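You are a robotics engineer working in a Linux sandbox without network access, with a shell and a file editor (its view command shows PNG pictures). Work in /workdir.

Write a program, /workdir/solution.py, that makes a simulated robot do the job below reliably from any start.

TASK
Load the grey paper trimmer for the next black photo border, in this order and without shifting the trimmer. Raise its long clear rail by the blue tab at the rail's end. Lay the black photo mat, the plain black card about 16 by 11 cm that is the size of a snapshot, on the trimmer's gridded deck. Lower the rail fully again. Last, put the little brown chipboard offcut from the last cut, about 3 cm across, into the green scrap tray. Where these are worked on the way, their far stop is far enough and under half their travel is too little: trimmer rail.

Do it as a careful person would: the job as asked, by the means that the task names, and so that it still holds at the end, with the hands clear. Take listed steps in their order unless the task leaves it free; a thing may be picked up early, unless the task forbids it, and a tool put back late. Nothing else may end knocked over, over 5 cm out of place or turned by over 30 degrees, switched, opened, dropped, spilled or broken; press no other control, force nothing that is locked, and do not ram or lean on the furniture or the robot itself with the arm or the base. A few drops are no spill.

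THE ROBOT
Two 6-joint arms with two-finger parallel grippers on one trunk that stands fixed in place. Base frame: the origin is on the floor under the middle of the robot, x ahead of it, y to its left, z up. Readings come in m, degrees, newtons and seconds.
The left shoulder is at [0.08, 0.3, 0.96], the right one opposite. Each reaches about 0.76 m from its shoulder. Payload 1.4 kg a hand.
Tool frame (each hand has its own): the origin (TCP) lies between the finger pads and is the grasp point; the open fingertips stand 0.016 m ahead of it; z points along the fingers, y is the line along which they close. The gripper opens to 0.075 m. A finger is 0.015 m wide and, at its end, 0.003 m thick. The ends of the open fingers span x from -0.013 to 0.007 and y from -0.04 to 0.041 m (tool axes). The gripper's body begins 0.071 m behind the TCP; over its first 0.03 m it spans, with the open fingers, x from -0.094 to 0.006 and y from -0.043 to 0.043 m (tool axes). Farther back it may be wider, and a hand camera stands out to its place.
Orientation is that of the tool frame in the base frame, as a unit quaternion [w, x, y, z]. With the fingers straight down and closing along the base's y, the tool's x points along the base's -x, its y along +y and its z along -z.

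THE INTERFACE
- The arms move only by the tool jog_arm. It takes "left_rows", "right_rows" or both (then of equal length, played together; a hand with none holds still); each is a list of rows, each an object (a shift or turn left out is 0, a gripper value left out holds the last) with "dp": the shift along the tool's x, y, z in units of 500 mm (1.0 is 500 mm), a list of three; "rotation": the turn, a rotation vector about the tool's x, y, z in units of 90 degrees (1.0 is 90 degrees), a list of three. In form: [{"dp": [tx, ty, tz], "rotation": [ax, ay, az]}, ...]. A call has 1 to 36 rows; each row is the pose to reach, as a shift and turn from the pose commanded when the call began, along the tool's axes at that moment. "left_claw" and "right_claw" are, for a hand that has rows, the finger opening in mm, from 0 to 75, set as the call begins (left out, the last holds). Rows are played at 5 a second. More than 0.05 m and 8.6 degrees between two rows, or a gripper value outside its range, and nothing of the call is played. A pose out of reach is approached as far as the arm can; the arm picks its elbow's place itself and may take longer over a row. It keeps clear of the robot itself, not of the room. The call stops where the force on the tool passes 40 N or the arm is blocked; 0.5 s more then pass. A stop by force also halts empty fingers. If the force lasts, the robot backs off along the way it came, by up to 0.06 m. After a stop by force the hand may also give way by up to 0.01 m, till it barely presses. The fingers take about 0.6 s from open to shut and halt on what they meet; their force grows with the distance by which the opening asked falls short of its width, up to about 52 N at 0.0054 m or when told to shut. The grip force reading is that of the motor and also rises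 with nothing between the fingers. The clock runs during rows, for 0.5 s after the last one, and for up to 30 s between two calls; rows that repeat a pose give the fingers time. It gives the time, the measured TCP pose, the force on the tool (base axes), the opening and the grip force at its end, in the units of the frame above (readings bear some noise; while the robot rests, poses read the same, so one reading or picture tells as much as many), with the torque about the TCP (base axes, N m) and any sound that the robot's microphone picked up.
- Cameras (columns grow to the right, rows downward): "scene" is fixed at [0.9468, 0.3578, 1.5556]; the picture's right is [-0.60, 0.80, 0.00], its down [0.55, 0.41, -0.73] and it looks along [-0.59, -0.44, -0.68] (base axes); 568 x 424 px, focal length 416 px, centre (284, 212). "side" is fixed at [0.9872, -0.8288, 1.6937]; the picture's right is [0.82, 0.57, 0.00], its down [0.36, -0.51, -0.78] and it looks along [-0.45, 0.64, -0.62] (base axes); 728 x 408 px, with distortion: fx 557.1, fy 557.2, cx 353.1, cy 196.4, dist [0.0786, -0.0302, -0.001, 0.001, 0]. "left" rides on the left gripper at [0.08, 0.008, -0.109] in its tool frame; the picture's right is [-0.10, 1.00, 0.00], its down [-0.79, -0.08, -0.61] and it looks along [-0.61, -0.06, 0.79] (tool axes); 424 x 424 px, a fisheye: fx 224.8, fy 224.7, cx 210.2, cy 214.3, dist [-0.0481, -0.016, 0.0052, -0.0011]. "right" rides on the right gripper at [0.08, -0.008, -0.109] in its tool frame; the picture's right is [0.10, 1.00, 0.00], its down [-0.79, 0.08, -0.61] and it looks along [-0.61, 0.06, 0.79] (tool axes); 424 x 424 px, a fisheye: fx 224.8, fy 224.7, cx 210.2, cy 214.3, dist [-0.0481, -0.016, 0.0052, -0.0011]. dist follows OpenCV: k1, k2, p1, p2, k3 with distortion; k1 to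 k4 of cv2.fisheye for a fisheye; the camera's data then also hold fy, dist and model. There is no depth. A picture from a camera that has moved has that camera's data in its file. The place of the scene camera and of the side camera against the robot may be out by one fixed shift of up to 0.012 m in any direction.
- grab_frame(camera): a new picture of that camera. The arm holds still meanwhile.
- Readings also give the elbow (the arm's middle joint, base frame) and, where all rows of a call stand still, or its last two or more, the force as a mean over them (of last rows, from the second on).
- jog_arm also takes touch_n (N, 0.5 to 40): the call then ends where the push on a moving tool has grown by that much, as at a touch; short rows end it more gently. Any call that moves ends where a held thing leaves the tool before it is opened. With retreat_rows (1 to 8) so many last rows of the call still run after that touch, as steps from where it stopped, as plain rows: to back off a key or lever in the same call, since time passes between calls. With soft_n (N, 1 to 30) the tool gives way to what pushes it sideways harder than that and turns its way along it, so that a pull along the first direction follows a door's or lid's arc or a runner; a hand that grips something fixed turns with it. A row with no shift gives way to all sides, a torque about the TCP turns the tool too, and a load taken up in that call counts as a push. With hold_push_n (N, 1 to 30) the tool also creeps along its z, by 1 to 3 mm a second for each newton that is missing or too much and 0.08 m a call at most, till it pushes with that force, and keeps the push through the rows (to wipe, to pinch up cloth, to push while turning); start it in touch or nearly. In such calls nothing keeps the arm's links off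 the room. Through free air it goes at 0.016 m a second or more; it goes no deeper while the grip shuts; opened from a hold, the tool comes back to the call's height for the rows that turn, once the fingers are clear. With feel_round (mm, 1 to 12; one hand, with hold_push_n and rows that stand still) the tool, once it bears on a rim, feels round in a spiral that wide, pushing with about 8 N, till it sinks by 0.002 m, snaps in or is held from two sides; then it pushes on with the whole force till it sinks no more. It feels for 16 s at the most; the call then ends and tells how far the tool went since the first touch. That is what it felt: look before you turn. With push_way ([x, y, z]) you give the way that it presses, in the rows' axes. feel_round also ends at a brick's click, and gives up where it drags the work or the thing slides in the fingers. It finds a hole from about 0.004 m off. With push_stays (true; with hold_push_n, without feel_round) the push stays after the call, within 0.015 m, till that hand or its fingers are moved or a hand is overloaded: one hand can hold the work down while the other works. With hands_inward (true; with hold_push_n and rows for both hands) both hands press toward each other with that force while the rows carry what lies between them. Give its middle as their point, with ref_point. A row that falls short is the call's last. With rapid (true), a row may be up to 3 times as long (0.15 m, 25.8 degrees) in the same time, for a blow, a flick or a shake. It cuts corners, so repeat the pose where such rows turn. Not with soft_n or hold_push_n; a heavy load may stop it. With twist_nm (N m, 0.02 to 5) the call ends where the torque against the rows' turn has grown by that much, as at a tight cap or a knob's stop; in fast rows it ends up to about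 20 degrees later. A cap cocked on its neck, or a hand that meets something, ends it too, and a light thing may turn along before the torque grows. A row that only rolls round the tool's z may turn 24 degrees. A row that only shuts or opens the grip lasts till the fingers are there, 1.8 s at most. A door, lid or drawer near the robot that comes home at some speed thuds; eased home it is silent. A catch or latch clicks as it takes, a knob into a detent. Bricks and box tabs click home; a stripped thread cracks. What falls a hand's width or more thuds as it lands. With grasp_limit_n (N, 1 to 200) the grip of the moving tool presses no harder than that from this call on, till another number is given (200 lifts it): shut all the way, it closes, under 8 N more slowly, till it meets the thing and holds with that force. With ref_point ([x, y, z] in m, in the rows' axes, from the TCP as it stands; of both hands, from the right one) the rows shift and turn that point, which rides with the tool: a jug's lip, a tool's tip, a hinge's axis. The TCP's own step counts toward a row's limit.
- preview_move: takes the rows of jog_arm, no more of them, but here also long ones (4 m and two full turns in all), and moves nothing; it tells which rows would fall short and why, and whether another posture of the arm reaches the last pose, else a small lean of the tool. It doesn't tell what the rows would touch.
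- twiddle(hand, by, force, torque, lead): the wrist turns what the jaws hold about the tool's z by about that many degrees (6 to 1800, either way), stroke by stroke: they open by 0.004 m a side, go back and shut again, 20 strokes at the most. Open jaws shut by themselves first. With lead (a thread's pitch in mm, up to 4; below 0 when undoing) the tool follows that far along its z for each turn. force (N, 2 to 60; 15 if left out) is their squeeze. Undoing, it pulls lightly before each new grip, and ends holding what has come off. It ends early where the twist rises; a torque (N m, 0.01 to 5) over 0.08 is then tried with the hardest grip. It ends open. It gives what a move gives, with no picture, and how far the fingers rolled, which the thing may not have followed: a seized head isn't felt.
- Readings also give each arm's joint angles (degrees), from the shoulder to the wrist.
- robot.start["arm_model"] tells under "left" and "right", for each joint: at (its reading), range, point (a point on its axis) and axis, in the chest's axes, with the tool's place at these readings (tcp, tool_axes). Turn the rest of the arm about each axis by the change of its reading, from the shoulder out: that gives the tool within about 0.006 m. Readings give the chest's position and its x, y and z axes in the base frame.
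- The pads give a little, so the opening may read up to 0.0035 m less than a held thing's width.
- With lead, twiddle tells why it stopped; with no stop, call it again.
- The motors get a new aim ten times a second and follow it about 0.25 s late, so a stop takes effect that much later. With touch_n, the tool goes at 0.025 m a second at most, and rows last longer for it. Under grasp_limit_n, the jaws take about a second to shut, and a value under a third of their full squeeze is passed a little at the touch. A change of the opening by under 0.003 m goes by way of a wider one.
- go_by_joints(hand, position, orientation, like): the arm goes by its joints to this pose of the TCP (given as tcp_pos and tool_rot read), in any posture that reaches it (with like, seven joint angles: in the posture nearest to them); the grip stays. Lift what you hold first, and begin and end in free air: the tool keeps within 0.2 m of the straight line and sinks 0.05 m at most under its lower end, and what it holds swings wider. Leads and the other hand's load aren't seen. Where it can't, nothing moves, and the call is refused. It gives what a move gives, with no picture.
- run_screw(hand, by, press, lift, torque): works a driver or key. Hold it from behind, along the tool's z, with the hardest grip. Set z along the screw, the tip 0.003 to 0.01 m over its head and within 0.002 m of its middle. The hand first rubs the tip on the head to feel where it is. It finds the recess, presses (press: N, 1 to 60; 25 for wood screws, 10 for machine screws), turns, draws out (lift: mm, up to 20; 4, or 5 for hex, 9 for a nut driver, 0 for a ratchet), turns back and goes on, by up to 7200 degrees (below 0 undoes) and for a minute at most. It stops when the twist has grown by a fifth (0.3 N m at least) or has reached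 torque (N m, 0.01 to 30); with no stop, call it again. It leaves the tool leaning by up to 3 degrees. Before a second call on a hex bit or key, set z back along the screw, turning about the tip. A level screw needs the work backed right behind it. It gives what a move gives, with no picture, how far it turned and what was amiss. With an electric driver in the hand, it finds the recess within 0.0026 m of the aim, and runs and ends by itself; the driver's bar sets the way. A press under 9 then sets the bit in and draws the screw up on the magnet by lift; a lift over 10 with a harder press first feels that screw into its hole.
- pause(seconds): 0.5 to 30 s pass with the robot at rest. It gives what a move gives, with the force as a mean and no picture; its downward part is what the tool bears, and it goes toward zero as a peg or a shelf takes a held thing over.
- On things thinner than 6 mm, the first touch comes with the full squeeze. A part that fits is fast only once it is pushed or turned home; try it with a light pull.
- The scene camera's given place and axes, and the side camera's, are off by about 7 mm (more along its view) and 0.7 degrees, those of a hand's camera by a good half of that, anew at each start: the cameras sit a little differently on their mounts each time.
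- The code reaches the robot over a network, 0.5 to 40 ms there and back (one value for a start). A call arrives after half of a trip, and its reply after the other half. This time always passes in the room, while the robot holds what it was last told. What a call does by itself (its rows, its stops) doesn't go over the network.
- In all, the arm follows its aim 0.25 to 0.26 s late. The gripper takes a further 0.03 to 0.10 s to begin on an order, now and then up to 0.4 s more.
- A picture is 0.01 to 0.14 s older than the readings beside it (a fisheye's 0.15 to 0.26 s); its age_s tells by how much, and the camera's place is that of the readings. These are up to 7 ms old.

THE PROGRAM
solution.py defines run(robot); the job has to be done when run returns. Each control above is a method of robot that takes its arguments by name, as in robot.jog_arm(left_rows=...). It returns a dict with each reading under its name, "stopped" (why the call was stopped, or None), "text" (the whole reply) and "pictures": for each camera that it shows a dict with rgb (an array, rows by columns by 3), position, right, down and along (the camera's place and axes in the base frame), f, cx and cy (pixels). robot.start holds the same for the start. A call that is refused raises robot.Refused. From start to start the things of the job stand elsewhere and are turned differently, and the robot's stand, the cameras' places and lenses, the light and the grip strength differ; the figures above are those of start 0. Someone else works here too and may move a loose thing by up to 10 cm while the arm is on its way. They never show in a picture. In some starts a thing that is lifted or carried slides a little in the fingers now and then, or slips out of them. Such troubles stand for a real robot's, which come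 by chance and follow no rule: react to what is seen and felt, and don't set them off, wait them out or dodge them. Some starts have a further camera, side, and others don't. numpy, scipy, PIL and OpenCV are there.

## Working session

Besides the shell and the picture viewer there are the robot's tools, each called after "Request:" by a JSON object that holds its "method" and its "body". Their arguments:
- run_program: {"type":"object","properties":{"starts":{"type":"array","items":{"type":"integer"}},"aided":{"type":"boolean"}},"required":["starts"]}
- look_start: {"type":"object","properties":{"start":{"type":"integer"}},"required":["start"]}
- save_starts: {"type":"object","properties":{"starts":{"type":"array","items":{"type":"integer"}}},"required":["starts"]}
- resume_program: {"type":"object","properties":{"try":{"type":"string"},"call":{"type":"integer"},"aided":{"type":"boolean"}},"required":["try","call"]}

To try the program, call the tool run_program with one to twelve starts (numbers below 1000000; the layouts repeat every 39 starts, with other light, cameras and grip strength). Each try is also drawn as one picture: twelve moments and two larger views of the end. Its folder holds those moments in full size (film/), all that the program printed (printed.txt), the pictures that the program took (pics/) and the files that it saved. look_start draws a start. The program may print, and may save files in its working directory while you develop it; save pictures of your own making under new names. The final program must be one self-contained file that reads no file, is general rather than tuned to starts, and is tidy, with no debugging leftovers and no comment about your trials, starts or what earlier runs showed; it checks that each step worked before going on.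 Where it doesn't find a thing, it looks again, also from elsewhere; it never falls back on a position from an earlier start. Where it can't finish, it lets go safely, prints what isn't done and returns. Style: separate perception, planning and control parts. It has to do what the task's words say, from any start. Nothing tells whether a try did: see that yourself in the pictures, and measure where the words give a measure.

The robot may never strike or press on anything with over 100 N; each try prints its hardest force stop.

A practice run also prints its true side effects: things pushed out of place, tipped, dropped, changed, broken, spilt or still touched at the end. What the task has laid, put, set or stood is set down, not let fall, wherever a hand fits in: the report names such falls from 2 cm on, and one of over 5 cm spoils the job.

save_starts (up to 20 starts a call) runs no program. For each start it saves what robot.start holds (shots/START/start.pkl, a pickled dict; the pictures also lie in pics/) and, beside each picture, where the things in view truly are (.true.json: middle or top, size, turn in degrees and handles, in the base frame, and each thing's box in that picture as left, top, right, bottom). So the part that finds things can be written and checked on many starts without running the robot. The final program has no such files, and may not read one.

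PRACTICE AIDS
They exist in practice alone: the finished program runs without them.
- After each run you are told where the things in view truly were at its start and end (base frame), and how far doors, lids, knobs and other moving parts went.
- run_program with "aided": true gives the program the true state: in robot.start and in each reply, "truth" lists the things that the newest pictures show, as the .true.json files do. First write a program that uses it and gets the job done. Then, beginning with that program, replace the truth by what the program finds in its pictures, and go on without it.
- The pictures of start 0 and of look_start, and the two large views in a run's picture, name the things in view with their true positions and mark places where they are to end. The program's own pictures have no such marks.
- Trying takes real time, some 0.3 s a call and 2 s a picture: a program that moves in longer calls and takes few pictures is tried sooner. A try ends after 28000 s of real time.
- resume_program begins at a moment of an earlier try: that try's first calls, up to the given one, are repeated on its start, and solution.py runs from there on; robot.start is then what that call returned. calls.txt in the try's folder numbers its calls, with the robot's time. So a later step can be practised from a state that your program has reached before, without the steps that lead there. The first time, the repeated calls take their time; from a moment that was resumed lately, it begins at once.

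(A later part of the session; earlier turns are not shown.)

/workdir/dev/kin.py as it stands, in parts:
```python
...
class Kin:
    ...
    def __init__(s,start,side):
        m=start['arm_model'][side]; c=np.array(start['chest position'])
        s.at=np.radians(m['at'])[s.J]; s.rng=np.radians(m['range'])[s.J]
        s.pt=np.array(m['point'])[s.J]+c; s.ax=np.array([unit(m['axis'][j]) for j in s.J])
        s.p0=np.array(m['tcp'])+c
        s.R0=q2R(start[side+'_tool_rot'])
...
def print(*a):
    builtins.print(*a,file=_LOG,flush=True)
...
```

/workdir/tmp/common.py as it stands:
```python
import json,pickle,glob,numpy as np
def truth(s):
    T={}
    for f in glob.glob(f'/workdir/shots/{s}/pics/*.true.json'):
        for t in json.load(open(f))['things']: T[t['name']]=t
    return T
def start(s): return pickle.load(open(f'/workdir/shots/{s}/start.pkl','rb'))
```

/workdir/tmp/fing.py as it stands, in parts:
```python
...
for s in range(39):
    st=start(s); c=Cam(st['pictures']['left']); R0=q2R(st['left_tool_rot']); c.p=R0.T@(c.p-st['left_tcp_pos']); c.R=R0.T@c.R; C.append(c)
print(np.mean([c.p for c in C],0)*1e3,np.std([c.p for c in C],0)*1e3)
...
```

View /workdir/tmp/a.png

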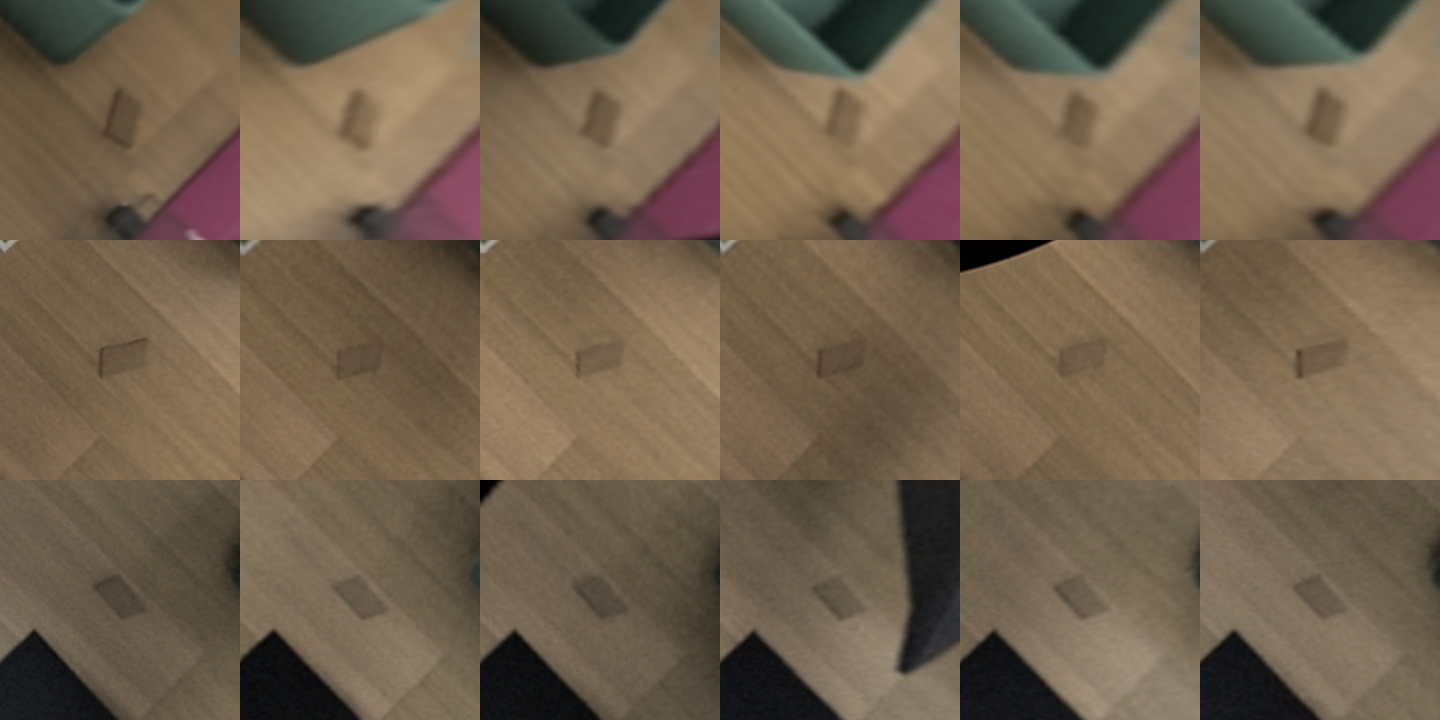

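```bash
cd /workdir; mkdir -p src; cat > src/a_geometry.py <<'E'
"""Load the paper trimmer: raise its rail, lay the photo mat on the deck, lower the
rail, and put the chipboard offcut into the scrap tray.

The left arm does the work and the right one is parked out of its way.

Geometry    poses, the shapes of the robot and of the things, the arm's kinematics
Perception  finds the things, and fits them and the arm's own errors to the pictures
Planning    chooses postures and paths that are in reach and keep clear
Control     moves the soft arm accurately
Job         the steps of the task, each with its check
"""
import itertools
from collections import namedtuple

import cv2
import numpy as np
from scipy.optimize import least_squares
from scipy.spatial.transform import Rotation

# ======================================================================================
# Geometry (metres and radians)
# ======================================================================================

DEG = np.pi / 180
UP = np.array([0.0, 0.0, 1.0])

# The robot. FINGERTIP lies midway between the fingers' ends, in the tool frame.
FINGERTIP = np.array([0.002, 0.0008, 0.0165])
BEAM_LOW, BEAM_HIGH = np.array([-0.08, -0.44, 0.79]), np.array([0.162, 0.44, 0.865])

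# The trimmer's frame: origin on the middle of the deck, y along the rail to its hinge.
DECK_X, DECK_Y, DECK_HEIGHT = (-0.101, 0.101), (-0.1664, 0.1585), 0.0123
BASE_X, BASE_Y = (-0.116, 0.107), (-0.177, 0.186)
LABEL_X, LABEL_Y = (-0.0653, 0.0057), (-0.1625, -0.1522)
INCH_LINES_Y = -0.147 + 0.0254 * np.arange(12)
TAB_X, TAB_Y, TAB_Z = (0.0473, 0.0757), (-0.1946, -0.1712), (0.002, 0.0077)
HINGE = np.array([0.0, 0.179, 0.0056])
RAIL_TRAVEL = 100 * DEG

# The loose things.
MAT_SIZE, MAT_BOW = np.array([0.16, 0.11]), 0.003
TRAY_SIZE, TRAY_HEIGHT, TRAY_FLOOR = np.array([0.13, 0.09]), 0.03, 0.003
OFFCUT_OUTLINE = np.array([[-12.7, -7.7], [9.1, -5.4], [13.5, 6.5], [-10.0, 6.5]]) / 1000
OFFCUT_THICKNESS = 0.0015


class Failure(Exception):
    """A step of the job cannot be finished."""


def unit(vector):
    vector = np.asarray(vector, float)
    return vector / np.linalg.norm(vector, axis=-1, keepdims=True).clip(1e-12)


def turn(rotation_vector):
    return cv2.Rodrigues(np.asarray(rotation_vector, float))[0]


def turn_vector(matrix):
    return Rotation.from_matrix(matrix).as_rotvec()


def heading(angle):
    return np.array([np.cos(angle), np.sin(angle), 0.0])


def tool_axes(pointing, closing):
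    """The tool's orientation with z along `pointing` and y as near `closing` as can be."""
    z = unit(pointing)
    y = unit(closing - z * (closing @ z))
    return np.column_stack([np.cross(y, z), y, z])


def rectangle(xs, ys, z=0.0):
    return np.array([[xs[0], ys[0], z], [xs[1], ys[0], z], [xs[1], ys[1], z], [xs[0], ys[1], z]])


def centred_rectangle(size, z=0.0):
    return rectangle((-size[0] / 2, size[0] / 2), (-size[1] / 2, size[1] / 2), z)


class Pose:
    """A rigid frame. Called on points of that frame, it gives them in its parent frame."""

    def __init__(self, p, R=np.eye(3)):
        self.p, self.R = np.array(p, float), np.array(R, float)

    def __call__(self, points):
        return np.asarray(points, float) @ self.R.T + self.p

    def __matmul__(self, other):
        return Pose(self(other.p), self.R @ other.R)

    def local(self, points):
        return (np.asarray(points, float) - self.p) @ self.R

    def inverse(self):
        return Pose(-self.p @ self.R, self.R.T)

    def shifted(self, shift):
        return Pose(self.p + shift, self.R)

    def nudged(self, twist):
        return Pose(self.p + twist[:3], turn(twist[3:]) @ self.R)

    def twist_to(self, other):
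        return np.r_[other.p - self.p, turn_vector(other.R @ self.R.T)]

    @property
    def yaw(self):
        return np.arctan2(self.R[1, 0], self.R[0, 0])

    @staticmethod
    def flat(x, y, yaw, z=0.0):
        return Pose([x, y, z], turn(yaw * UP))

    @staticmethod
    def with_tip_at(tip, R):
        return Pose(tip - R @ FINGERTIP, R)


def read_pose(reading, side):
    w, x, y, z = reading[side + "_tool_rot"]
    return Pose(reading[side + "_tcp_pos"], Rotation.from_quat([x, y, z, w]).as_matrix())


def rail_pose(trimmer, angle):
    """The frame that rides with the rail; with the rail shut it is the trimmer's own."""
    swing = turn([-angle, 0, 0])
    return trimmer @ Pose(HINGE - swing @ HINGE, swing)


class Kinematics:
    """One arm as its readings have it."""

    MOVING = [0, 1, 3, 4, 5, 6]

    def __init__(self, start, side):
        model, chest = start["arm_model"][side], np.array(start["chest position"])
        self.home = np.radians(model["at"])[self.MOVING]
        self.low, self.high = np.radians(model["range"])[self.MOVING].T
        self.points = np.array(model["point"])[self.MOVING] + chest
        self.axes = unit(np.array(model["axis"])[self.MOVING])
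        self.tool = Pose(np.array(model["tcp"]) + chest, read_pose(start, side).R)

    def chain(self, q):
        """The tool's pose, a point on each joint's axis, and the Jacobian at the TCP."""
        link, points, axes = Pose(np.zeros(3)), np.empty((6, 3)), np.empty((6, 3))
        for i, (point, axis) in enumerate(zip(self.points, self.axes)):
            points[i], axes[i] = link(point), link.R @ axis
            R = turn(axis * (q[i] - self.home[i]))
            link = link @ Pose(point - R @ point, R)
        tool = link @ self.tool
        return tool, points, np.vstack([np.cross(axes, tool.p - points).T, axes.T])

    def forward(self, q):
        return self.chain(q)[0]

    def inverse(self, pose, q):
        """Joints near q for the pose, and by how much they miss it."""
        weights = np.array([1, 1, 1, 0.2, 0.2, 0.2])
        for _ in range(40):
            tool, _, jacobian = self.chain(q)
            miss, J = weights * tool.twist_to(pose), weights[:, None] * jacobian
            if np.linalg.norm(miss) < 2e-5:
                break
            step = J.T @ np.linalg.solve(J @ J.T + 5e-5 * np.eye(6), miss)
            q = np.clip(q + step * min(1, 0.4 / np.abs(step).max()), self.low, self.high)
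        return q, np.linalg.norm(miss)


E
cat > src/b_perception.py <<'E'
# ======================================================================================
# Perception
# ======================================================================================

# Points of an outline: where they lie, which way the outline runs there, which way is
# out, the change of colour on the way out, and whether it is a thin line or a border.
Edges = namedtuple("Edges", "points along outward colour thin")

# What the readings say of the working arm: joints, the side on which each joint's
# slack lies, and the finger opening.
ArmState = namedtuple("ArmState", "q slack opening")

BRIGHTER, DARKER, LESS_BLUE = (0.45, 0.35, 0.2), (-0.45, -0.35, -0.2), (1.0, 0.0, -1.0)


def edge(a, b, outward, colour, thin=False, spacing=0.005):
    a, b = np.array(a, float), np.array(b, float)
    n = max(3, int(np.linalg.norm(b - a) / spacing))
    rows = [np.tile(value, (n, 1)) for value in (unit(b - a), unit(outward), colour)]
    return Edges(np.linspace(a, b, n + 2)[1:-1], *rows, np.full(n, thin))


def joined(parts):
    return Edges(*map(np.concatenate, zip(*parts)))


def picked(edges, keep):
    return Edges(*(field[keep] for field in edges))


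def outline(corners, colours):
    """The sides of an anticlockwise polygon, with one change of colour for each."""
    sides = zip(corners, np.roll(corners, -1, 0), colours)
    return joined([edge(a, b, np.cross(b - a, UP), colour) for a, b, colour in sides])


def deck_edges():
    colours = [(0, -0.3, -0.7), (0.3, 0, -1), (0, -1, 0), DARKER]
    return joined([outline(rectangle(DECK_X, DECK_Y), colours),
                   outline(rectangle(LABEL_X, LABEL_Y), [BRIGHTER] * 4)])


def tab_edges():
    return outline(rectangle(TAB_X, TAB_Y, TAB_Z[1]), [LESS_BLUE] * 4)


def grid_edges():
    return joined([edge([-0.09, y, 0], [0.045, y, 0], [0, 1, 0], BRIGHTER, True, 0.012)
                   for y in INCH_LINES_Y])


def mat_edges():
    edges = outline(centred_rectangle(MAT_SIZE), [BRIGHTER] * 4)
    edges.points[:, 2] = 0.0003 + MAT_BOW * (1 - (2 * edges.points[:, 0] / MAT_SIZE[0]) ** 2)
    return edges


def finger_edges(opening):
    """The fingers' outer contours as the hand camera sees them."""
    profile = np.array([[4.0, 15], [5.5, 6.3], [7.6, -5.2], [10.8, -15.5], [16.8, -30]]) / 1000
    parts = []
    for side in (-1, 1):
        points = [[0.004, FINGERTIP[1] + side * (opening / 2 + t), z] for t, z in profile]
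        parts += [edge(a, b, [0, side, 0], BRIGHTER, spacing=0.002)
                  for a, b in zip(points, points[1:])]
    return joined(parts)


def sample(image, pixels, interpolation=cv2.INTER_LINEAR):
    """The image's values at a two-dimensional array of pixel positions."""
    pixels = np.nan_to_num(pixels).clip(-9, 9999).astype(np.float32)
    return cv2.remap(image, pixels[..., 0], pixels[..., 1], interpolation)


class View:
    """One picture, with its lens, its camera's pose and the state of the arm."""

    def __init__(self, name, picture, arm_state):
        self.name, self.arm = name, arm_state
        axes = np.column_stack([picture["right"], picture["down"], picture["along"]])
        self.stated = Pose(picture["position"], Rotation.from_matrix(axes).as_matrix())
        self.pose = self.stated
        self.focal = np.array([picture["f"], picture.get("fy", picture["f"])])
        self.centre = np.array([picture["cx"], picture["cy"]]) - 0.5
        self.fisheye = picture.get("model") == "fisheye"
        self.dist = np.r_[picture.get("dist", []), np.zeros(5)]
        self.on_hand = name == "left"
        self.spheres = []
        self.free = np.zeros(picture["rgb"].shape[:2], np.uint8)
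        self.free[3:-3, 3:-3] = 1
        if self.fisheye:
            rows, columns = np.indices(self.free.shape)
            radius = np.hypot(columns - self.centre[0], rows - self.centre[1])
            self.free[radius > self.focal[0]] = 0
        rgb = picture["rgb"].astype(np.float32) + 1
        self.rgb = rgb / np.float32(np.percentile(rgb[self.free > 0].mean(-1), 75))
        self.tones = cv2.GaussianBlur(np.sqrt(0.45 * self.rgb + 0.01), (0, 0), 0.8)

    def pixels(self, points):
        """Where points given in the camera's frame appear."""
        k, xy, depth = self.dist, points[..., :2], points[..., 2:]
        if self.fisheye:
            r = np.linalg.norm(xy, axis=-1, keepdims=True) + 1e-12
            a = np.arctan2(r, depth)
            xy = xy / r * a * np.polyval([k[3], k[2], k[1], k[0], 1], np.minimum(a * a, 2))
        else:
            xy = (xy / np.maximum(depth, 1e-3)).clip(-3, 3)
            r2 = np.minimum((xy * xy).sum(-1, keepdims=True), 1)
            tangential = np.array([k[3], k[2]])
            xy = (xy * (np.polyval([k[4], k[1], k[0], 1], r2) + 2 * (xy @ tangential)[..., None])
                  + r2 * tangential)
        return xy * self.focal + self.centre

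    def project(self, points):
        return self.pixels(self.pose.local(points))

    def hide_own_gripper(self, mount):
        half = self.arm.opening / 2
        finger = np.array([[0.005, half - 0.001, 0.018], [0.005, half + 0.005, 0.018],
                           [0.009, half + 0.028, -0.06], [-0.02, half + 0.043, -0.06],
                           [-0.04, half + 0.035, -0.07], [-0.045, half - 0.007, -0.06]])
        cover = np.zeros_like(self.free)
        for side in (-1, 1):
            corners = self.pixels(mount.local(finger * [1, side, 1])).astype(np.int32)
            cv2.fillConvexPoly(cover, cv2.convexHull(corners), 1)
        left, top = (self.centre + self.focal * [-0.46, 0.34]).astype(int)
        cover[top:, left:left + int(self.focal[0])] = 1
        self.free[cv2.dilate(cover, np.ones((9, 9), np.uint8)) > 0] = 0

    def sees(self, points):
        """Which points of a two-dimensional array are in view and not behind the robot."""
        seen = sample(self.free, self.project(points), cv2.INTER_NEAREST) > 0
        eye = self.pose.p
        rays = points - eye + 1e-9
        first, second = (BEAM_LOW - eye) / rays, (BEAM_HIGH - eye) / rays
        enters, leaves = np.minimum(first, second).max(-1), np.maximum(first, second).min(-1)
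        seen &= ~((enters < leaves) & (enters < 1) & (leaves > 0))
        directions = unit(rays)
        for centre, radius in self.spheres:
            offset = centre - eye
            seen &= offset @ offset - (directions @ offset) ** 2 > radius ** 2
        return seen

    def colours(self, points):
        """The colours at a two-dimensional array of points, and where they can be seen."""
        return sample(self.rgb, self.project(points)).clip(0.01), self.sees(points)


class World:
    """A joint estimate, with its covariance, of the things' places and of the errors in
    the arm's readings and the cameras' mounts. Each picture refines all of it."""

    LINK_MASSES = np.array([1.2, 0.9, 0.45, 0.4, 0.5])

    def __init__(self, start, kinematics):
        self.kinematics = kinematics
        self.mount = read_pose(start, "left").inverse() @ View(
            "left", start["pictures"]["left"], None).stated
        self.x, self.covariance, self.slots = np.zeros(0), np.zeros((0, 0)), {}
        self.rail_angle = 0.0
        self.mat_on_deck = False
        self.tray = self.offcut = None
        self.declare("offsets", np.zeros(6), [0.012, 0.02, 0.02, 0.035, 0.03, 0.03])
        self.declare("sag", np.zeros(6), [1e-5, 0.002, 0.002, 0.01, 0.01, 0.005])
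        self.declare("slack", np.zeros(6), [0.003, 0.001, 0.001, 0.001, 0.002, 0.004])
        self.declare("base", np.zeros(6), [0.007] * 3 + [0.015] * 3)
        self.declare("mount", np.zeros(6), [0.002] * 3 + [0.004] * 3)
        for camera in ("scene", "side"):
            self.declare(camera, np.zeros(6), [0.006] * 3 + [0.007] * 3)
        self.declare("table", [start["chest position"][2] - 0.2], [0.02])

    def declare(self, name, value, sigma):
        """Add an unknown, or forget all that was known of it."""
        if name not in self.slots:
            self.slots[name] = slice(len(self.x), len(self.x) + len(value))
            self.x = np.pad(self.x, (0, len(value)))
            self.covariance = np.pad(self.covariance, (0, len(value)))
        slot = self.slots[name]
        self.x[slot] = value
        self.covariance[slot, :] = self.covariance[:, slot] = 0
        self.loosen(name, sigma)

    def loosen(self, name, sigma):
        self.covariance[self.slots[name], self.slots[name]] += np.diag(np.square(sigma))

    def value(self, name, x=None):
        return (self.x if x is None else x)[self.slots[name]]

    @property
    def table_z(self):
        return self.value("table")[0]

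    def pose(self, name, x=None):
        """Where the trimmer, the mat or the table's edge (y into the table) lies."""
        value, table_z = self.value(name, x), self.value("table", x)[0]
        pose = Pose.flat(*value[:3], table_z)
        if name == "trimmer":
            return pose @ Pose(value[3] * UP, turn([value[4], 0, 0]))
        if name == "mat" and self.mat_on_deck:
            deck = self.pose("trimmer", x)
            return deck @ Pose.flat(*deck.local(pose.p)[:2], pose.yaw - deck.yaw)
        return pose

    def reading_error(self, q, slack, x=None):
        """The tool's pose as read at these joints, and the twist to where it truly is."""
        tool, points, jacobian = self.kinematics.chain(q)
        centres = np.array([(points[1] + points[2]) / 2, (points[2] + points[3]) / 2,
                            points[4], points[5], tool([-0.043, 0, -0.1])])
        carried = np.triu(np.ones((6, 5)), -1) * self.LINK_MASSES
        levers = carried @ centres - carried.sum(1)[:, None] * points
        torque = 9.8 * (levers[:, 0] * jacobian[4] - levers[:, 1] * jacobian[3])
        twist = jacobian @ (self.value("offsets", x) + torque * self.value("sag", x)
                            + slack * self.value("slack", x))
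        base = self.value("base", x)
        twist[:3] += np.cross(base[3:], tool.p - points[0])
        return tool, twist + base

    def tool(self, state, x=None):
        read, error = self.reading_error(state.q, state.slack, x)
        return read.nudged(error)

    def camera(self, view, x=None):
        if not view.on_hand:
            return view.stated.nudged(self.value(view.name, x))
        tool = self.tool(view.arm, x).nudged(self.value("wobble", x))
        return tool @ self.mount.nudged(self.value("mount", x))

    def place_camera(self, view):
        if view.on_hand:
            self.declare("wobble", np.zeros(6), [0.0008] * 3 + [0.003] * 3)
        view.pose = self.camera(view)

    def edges_of(self, name, view):
        if name == "fingers":
            return finger_edges(view.arm.opening)
        if name == "mat":
            edges = mat_edges()
        elif name == "edge":
            edges = edge([-0.3, 0, 0], [0.5, 0, 0], [0, -1, 0], DARKER, spacing=0.008)
        else:
            edges = joined([deck_edges()] + [tab_edges()] * (self.rail_angle == 0)
                           + [grid_edges()] * view.on_hand)
        points = self.pose(name)(edges.points)
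        keep = view.sees(points[None])[0]
        if name == "edge":
            keep &= np.abs(self.pose("trimmer").local(points)[:, 0]) > 0.14
        if name != "mat" and "mat" in self.slots:
            keep &= (np.abs(self.pose("mat").local(points)[:, :2]) > MAT_SIZE / 2 + 0.01).any(1)
        return picked(edges, keep)

    def fit(self, view, names):
        """The estimate that best explains these things' outlines in the picture, or None."""
        self.place_camera(view)
        bodies = {name: self.edges_of(name, view) for name in names}
        bodies = {name: edges for name, edges in bodies.items() if len(edges.points) >= 10}
        return OutlineFit(self, view, bodies).best() if bodies else None

    def absorb(self, view, names):
        """Refine the estimate by a picture. Gives the things that were where expected."""
        names = [name for name in names if name in self.slots or name == "fingers"]
        while fit := self.fit(view, names):
            names = list(fit.agreement)
            worst = min(names, key=fit.agreement.get)
            if fit.agreement[worst] > 0.5:
                self.x, self.covariance = fit.x, fit.covariance
                view.pose = self.camera(view)
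                return names
            names.remove(worst)
        return []


Fit = namedtuple("Fit", "x covariance score agreement")


class OutlineFit:
    """Moves a World's estimate until the outlines of some things meet a picture's edges."""

    def __init__(self, world, view, bodies):
        self.world, self.view, self.bodies = world, view, bodies
        self.edges = joined(bodies.values())
        self.owner = np.repeat(list(bodies), [len(e.points) for e in bodies.values()])
        self.pixels = self.project(world.x)
        along = self.project(world.x, "along") - self.pixels
        outward = self.project(world.x, "outward") - self.pixels
        normals = unit(along)[:, ::-1] * [-1, 1]
        across = (normals * outward).sum(1)
        self.normals = normals * np.sign(across)[:, None]
        resolved = np.abs(across) > np.where(self.edges.thin, 0.5, 0.12)
        self.weights = np.linalg.norm(along, axis=1).clip(0.2, 1) * resolved
        steps = [self.project(world.x + 1e-6 * e) - self.pixels for e in np.eye(len(world.x))]
        self.slopes = np.stack(steps, -1) / 1e-6
        self.jacobian = np.einsum("pi,pin->pn", self.normals, self.slopes)

    def project(self, x, millimetre_step=None):
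        camera, pixels = self.world.camera(self.view, x), []
        for name, edges in self.bodies.items():
            points = edges.points
            if millimetre_step:
                points = points + 0.001 * getattr(edges, millimetre_step)
            if name == "fingers":
                points = self.world.mount.nudged(self.world.value("mount", x)).local(points)
            else:
                points = camera.local(self.world.pose(name, x)(points))
            pixels.append(self.view.pixels(points))
        return np.concatenate(pixels)

    def best(self):
        variance = ((self.jacobian @ self.world.covariance) * self.jacobian).sum(1)
        seeds = [self.world.x] + (self.likely_seeds() if np.percentile(variance, 85) > 9 else [])
        return max(map(self.refine, seeds), key=lambda fit: fit.score)

    def likely_seeds(self, count=6):
        """Random draws from the estimate whose outlines lie best on the blurred picture."""
        root = np.linalg.cholesky(self.world.covariance + 1e-14 * np.eye(len(self.world.x)))
        draws = 1.3 * np.random.default_rng(0).normal(size=(4000, len(root))) @ root.T
        use = np.flatnonzero(~self.edges.thin)[::2]
        pixels = self.pixels[use] + np.tensordot(draws, self.slopes[use], (1, 2))
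        blurred, step = cv2.GaussianBlur(self.view.tones, (0, 0), 2), 3 * self.normals[use]
        change = sample(blurred, pixels + step) - sample(blurred, pixels - step)
        scores = (change * self.edges.colour[use]).sum(-1).clip(-0.03, 0.08) @ self.weights[use]
        return list(self.world.x + draws[np.argsort(-scores)[:count]])

    def offsets(self, x, reach):
        """How far out the picture's edge lies from each point, and whether there is one."""
        steps = np.arange(-reach - 2, reach + 2.01, 0.5)
        pixels = self.project(x)[:, None] + self.normals[:, None] * steps[:, None]
        tone = (sample(self.view.tones, pixels) * self.edges.colour[:, None]).sum(-1)
        border = tone[:, 4:-2] - tone[:, 2:-4]
        line = np.minimum(tone[:, 6:], tone[:, :-6]) - tone[:, 3:-3]
        strength, steps = np.where(self.edges.thin[:, None], 2 * line, border), steps[3:-3]
        peak = np.argmax(strength * np.exp(-0.5 * (steps / reach) ** 2), 1)
        inner = peak.clip(1, len(steps) - 2)
        before, top, after = (strength[np.arange(len(peak)), inner + i] for i in (-1, 0, 1))
        between = (0.5 * (before - after) / (before - 2 * top + after - 1e-9)).clip(-1, 1)
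        return steps[inner] + 0.5 * between, (peak == inner) & (top > 0.01)

    def refine(self, x):
        prior, J = np.linalg.inv(self.world.covariance), self.jacobian
        for reach in (8, 5, 3, 2):
            offsets, found = self.offsets(x, reach)
            noise, step = max(reach / 4, 0.6), np.zeros_like(x)
            for _ in range(4):
                trust = found * self.weights / (1 + ((offsets - J @ step) / noise) ** 2) ** 2
                weighted = J.T * (0.2 * trust / noise ** 2)
                information = weighted @ J + prior
                step = np.linalg.solve(information, weighted @ offsets - prior @ (x - self.world.x))
            x = x + step
        offsets, found = self.offsets(x, 3)
        agrees = self.weights * (found & (np.abs(offsets) < 1.2))
        agreement = {name: agrees[self.owner == name].sum()
                     / (self.weights[self.owner == name].sum() + 1e-9) for name in self.bodies}
        surprise = (x - self.world.x) @ prior @ (x - self.world.x)
        covariance = np.linalg.inv(information)
        return Fit(x, (covariance + covariance.T) / 2, agrees.sum() - 0.3 * surprise, agreement)


class Plan:
    """A square map of a level plane, on which flat shapes are matched."""

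    def __init__(self, centre, z, radius, cell):
        ticks = cell * np.arange(-round(radius / cell), round(radius / cell) + 1)
        x, y = np.meshgrid(centre[0] + ticks, centre[1] + ticks)
        self.points, self.cell = np.stack([x, y, np.full_like(x, z)], -1), cell

    def vote(self, views, test):
        """From 1, where the colour passes the test in all views, to -1; 0 where unseen."""
        total = count = 0
        for view in views:
            rgb, seen = view.colours(self.points)
            total, count = total + seen * (2.0 * test(rgb) - 1), count + seen
        return (total / np.maximum(count, 1)).astype(np.float32)

    def stencils(self, size, yaw, rim):
        """Averaging kernels for the inside of a rectangle and for a band round it."""
        half = int((np.hypot(*size) / 2 + 1.5 * rim) / self.cell) + 1
        x, y = np.meshgrid(*[self.cell * np.arange(-half, half + 1)] * 2)
        c, s = np.cos(yaw), np.sin(yaw)
        out = np.maximum(np.abs(c * x + s * y) - size[0] / 2, np.abs(c * y - s * x) - size[1] / 2)
        return [(m / m.sum()).astype(np.float32) for m in (out < 0, (out > 0) & (out < rim))]

    def rectangles(self, votes, size, rim, count=1):
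        """The rectangles best filled with votes and free of them round about: (score, pose)."""
        yaws, scores = np.arange(0, 180, 4) * DEG, []
        for yaw in yaws:
            inside, band = self.stencils(size, yaw, rim)
            scores.append(cv2.filter2D(votes, -1, (inside - band) / 2,
                                       borderType=cv2.BORDER_CONSTANT))
        return self.peaks(np.array(scores), yaws, count, min(size) / 2)

    def peaks(self, scores, yaws, count, apart):
        best, found = scores.max(0), []
        for _ in range(count):
            cell = np.unravel_index(np.argmax(best), best.shape)
            x, y, z = self.points[cell]
            found.append((best[cell], Pose.flat(x, y, yaws[np.argmax(scores[:, *cell])], z)))
            best[np.linalg.norm(self.points - [x, y, z], axis=-1) < apart] = -np.inf
        return found


def is_grid(rgb):
    light = np.log(rgb.mean(-1))
    pattern = cv2.blur(np.abs(light - cv2.blur(light, (3, 3))), (5, 5))
    smooth = cv2.blur(rgb, (3, 3))
    return (smooth.max(-1) < 1.28 * smooth.min(-1)) & (light > -0.7) & (pattern > 0.008)


def is_black(rgb):
    return rgb.max(-1) < 0.42


def is_green(rgb):
    red, green, blue = np.moveaxis(rgb, -1, 0)
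    return (green > 1.17 * red) & (blue > 0.7 * green) & (blue < 1.1 * green) & (green > 0.2)


def find_trimmer(world, views):
    """Enter the trimmer into the estimate, if one of the views shows it."""
    plan = Plan([0.4, 0.0], world.table_z + DECK_HEIGHT, 0.75, 0.004)
    size, sigma = [np.ptp(DECK_X), np.ptp(DECK_Y)], [0.012, 0.012, 0.05, 0.001, 0.015]
    trials = []
    for _, guess in plan.rectangles(plan.vote(views, is_grid), size, 0.03, count=2):
        for yaw in (guess.yaw, guess.yaw + np.pi):
            value = [*guess.p[:2], yaw, DECK_HEIGHT, 0.0]
            world.declare("trimmer", value, sigma)
            fits = [world.fit(view, ["trimmer"]) for view in views]
            trials.append((sum(fit.score for fit in fits if fit), value))
    world.declare("trimmer", max(trials)[1], sigma)
    return any([world.absorb(view, ["trimmer"]) for view in views])


def find_mat(world, views):
    """Enter the mat into the estimate where the views show it now, on table or deck."""
    trimmer = world.pose("trimmer")
    plan = Plan(trimmer.p, world.table_z + DECK_HEIGHT / 2, 0.55, 0.003)
    score, guess = plan.rectangles(plan.vote(views, is_black), MAT_SIZE, 0.015)[0]
    if score < 0.55:
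        return False
    world.mat_on_deck = bool((np.abs(trimmer.local(guess.p)[:2]) < [DECK_X[1], DECK_Y[1]]).all())
    world.declare("mat", [*guess.p[:2], guess.yaw], [0.006, 0.006, 0.05])
    for view in views:
        world.absorb(view, ["mat"])
    return True


def find_table_edge(world, views):
    """Enter the table's edge on the side of the rail's tab into the estimate."""
    trimmer, mat = world.pose("trimmer"), world.pose("mat")
    lengths, depths = np.arange(-0.3, 0.6, 0.01), np.arange(-0.4, 0.03, 0.002)
    grid = np.stack([*np.meshgrid(lengths, depths), np.zeros((len(depths), len(lengths)))], -1)
    trials = []
    for yaw in trimmer.yaw + np.arange(-25, 25.1, 0.5) * DEG:
        frame = Pose.flat(*mat.p[:2], yaw, world.table_z)
        total = count = 0
        for view in views:
            rgb, seen = view.colours(frame(grid))
            wood = (rgb[..., 0] > 1.2 * rgb[..., 2]) & (rgb[..., 1] > rgb[..., 2])
            light, usable = np.log(rgb.mean(-1)), seen[4:] & seen[:-4]
            rise = (light[4:] - light[:-4]).clip(-0.2, 0.2) / 0.2
            total, count = total + (rise * usable * wood[4:]).sum(1), count + usable.sum(1)
        scores = total / (count + 20)
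        trials.append((scores.max(), *frame([0, depths[scores.argmax() + 2], 0])[:2], yaw))
    world.declare("edge", max(trials)[1:], [0.005, 0.005, 0.015])
    return any([world.absorb(view, ["edge"]) for view in views])


def find_tray(world, views):
    """The tray's pose, or None: where its outline, as each view would see it, is green."""
    plan = Plan(world.pose("trimmer").p, world.table_z + TRAY_HEIGHT / 2, 0.7, 0.004)
    score, guess = plan.rectangles(plan.vote(views, is_green), TRAY_SIZE + 0.01, 0.02)[0]
    if score < 0.5:
        return None
    plan = Plan(guess.p, guess.p[2], 0.15, 0.001)
    votes = [plan.vote([view], is_green) for view in views]
    corners = np.vstack([centred_rectangle(TRAY_SIZE, z) for z in (0, TRAY_HEIGHT)])

    def cover(value):
        box, total = Pose.flat(*value, world.table_z)(corners), 0
        for view, vote in zip(views, votes):
            eye = view.pose.p
            shadow = eye + (box - eye) * ((guess.p[2] - eye[2]) / (box[:, 2:] - eye[2]))
            cells = ((shadow - plan.points[0, 0])[:, :2] / plan.cell).clip(-999, 999)
            hull = cv2.convexHull(np.round(cells * 16).astype(np.int32))
            total += vote[cv2.fillConvexPoly(np.zeros(vote.shape, np.uint8), hull, 1, 8, 4) > 0].sum()
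        return total

    value = np.array([*guess.p[:2], guess.yaw])
    for step in (4, 4, 4, 2, 2, 1, 1):
        moves = np.array(list(itertools.product((0, -step, step), repeat=3))) * [0.001, 0.001, DEG]
        value = max(value + moves, key=cover)
    return Pose.flat(*value, world.table_z)


E
cat > tmp/test_fixed.py <<'E'
import sys,time; sys.path[:0]=['/workdir/tmp']
from common import *
exec(open('/workdir/src/a_geometry.py').read()+open('/workdir/src/b_perception.py').read())
np.set_printoptions(suppress=True,linewidth=200,precision=0)
cams=sys.argv[1].split(',')
for s in range(39):
    st=start(s); t=truth(s); K=Kinematics(st,'left'); W=World(st,K); t0=time.time()
    views=[View(n,st['pictures'][n],None) for n in cams]
    sp=[]
    for side in('left','right'):
        k=Kinematics(st,side); tool,P,_=k.chain(k.home)
        sp+=[(p,0.045) for a,b in zip(P[:5],P[1:]) for p in np.linspace(a,b,5)]+[(tool([-0.043,0,-0.08]),0.07),(tool([0,0,-0.02]),0.045),(tool([0.085,0,-0.12]),0.025)]
    for v in views: v.spheres=sp
    a=find_trimmer(W,views); tr=W.pose('trimmer'); b=find_mat(W,views); c=b and find_table_edge(W,views); ty=find_tray(W,views)
    e=(tr.p-t['trimmer deck']['top'])*1e3; ey=tr.yaw/DEG-t['trimmer deck']['yaw']
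    out=[s,a,e,round(ey,1),b,b and (W.pose('mat').p-t['black photo mat']['centre'])*1e3,c,c and (round(tr.local(W.pose('edge').p)[1]*1e3),round(float(W.pose('edge').yaw-tr.yaw)/DEG,1)),ty and ((ty.p-t['green scrap tray']['centre'])[:2]*1e3).round().tolist(),ty and round((ty.yaw/DEG-t['green scrap tray']['yaw']+90)%180-90),round(time.time()-t0,1)]
    bad=not(a and b and c and ty) or np.abs(e).max()>16 or abs(ey)>2 or np.abs(out[5]).max()>16 or abs(out[7][0]+110)>5 or np.abs(out[8]).max()>16 or abs(out[9])>6
    if bad or s<3: print(*out)
E
python3 tmp/test_fixed.py scene & python3 tmp/test_fixed.py scene,side > tmp/o2.txt; wait; echo; cat tmp/o2.txt
```

```text
0 True [  4. -19.  23.] 0.7 True [  1. -20.  18.] True (-110, 0.0) [1.0, -18.0] -2 7.4
1 True [-11.   2.   7.] 0.3 True [-10.   2.   3.] True (-108, -0.4) [-8.0, 2.0] -3 5.6
2 True [-6.  3.  0.] 0.5 True [-6.  4. -2.] True (-108, 0.3) [-9.0, 9.0] 1 5.7
3 True [ -3. -15.   9.] 0.2 True [ -2. -16.   6.] True (-109, -0.3) [-2.0, -11.0] -1 6.1
6 True [-6. -1. 15.] 0.9 True [363. 260.  12.] True (-108, -1.0) [-12.0, 2.0] 7 5.3
7 True [ -8. -20.  11.] -0.3 True [ -4. -17.   7.] True (-107, -0.5) [-2.0, -19.0] -5 4.4
11 True [-7. -4. -1.] -0.1 True [-3. -9. -5.] True (-109, -0.3) [-1.0, -8.0] -9 4.5
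15 True [-9.  1.  9.] 0.4 True [-6.  1.  5.] True (-320, 6.8) [-16.0, 4.0] -4 5.5
16 True [-12. -13.  -2.] -0.4 True [ -7. -11.  -6.] True (-109, -0.3) [-3.0, -18.0] -5 4.6
20 True [-12.   2.   7.] 0.4 True [-10.   3.   3.] True (-104, -0.3) [-14.0, 6.0] -5 5.0
23 True [-15.   2.   5.] 1.1 True [-20.   2.   1.] True (-109, -0.6) [-24.0, 12.0] 2 5.6
26 True [-19.   2.  13.] -0.7 True [-17.   5.   9.] True (-110, 0.2) [-10.0, 4.0] 1 5.5
31 True [-19.   3.   8.] -0.5 True [-16.   5.   5.] True (-111, 0.3) [-7.0, 4.0] 2 4.5
32 True [-12.   5.  -1.] 0.7 True [-12.   5.  -4.] False False [-12.0, 8.0] 2 4.6
34 True [-9.  6. -3.] -0.1 True [439. -75.  -7.] True (-107, -0.0) [-10.0, 4.0] -1 4.8
36 True [-6.  1. 24.] 0.8 True [-7. -0. 20.] True (-108, -0.2) [-4.0, 5.0] -2 5.9

0 True [-4. -3. 18.] 0.6 True [-5. -6. 14.] True (-111, -0.0) [-6.0, -4.0] -2 8.7
1 True [-11.   0.   6.] 0.2 True [-12.  -0.   2.] True (-110, -0.1) [-12.0, 2.0] -2 10.1
2 True [-4.  4.  2.] 0.7 True [-4.  5. -1.] True (-106, 0.1) [-8.0, 10.0] -1 9.5
15 True [-7. -1.  8.] 0.5 True [-5. -2.  4.] True (-320, 5.1) [-6.0, -1.0] -4 7.9
26 True [-12.   0.  17.] -0.1 True [-11.  -0.  12.] True (-110, 0.0) [-8.0, -1.0] -2 6.3
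36 True [-4. -1. 20.] 0.5 True [-5. -0. 15.] True (-108, -0.2) [-6.0, 0.0] 6 7.4
```

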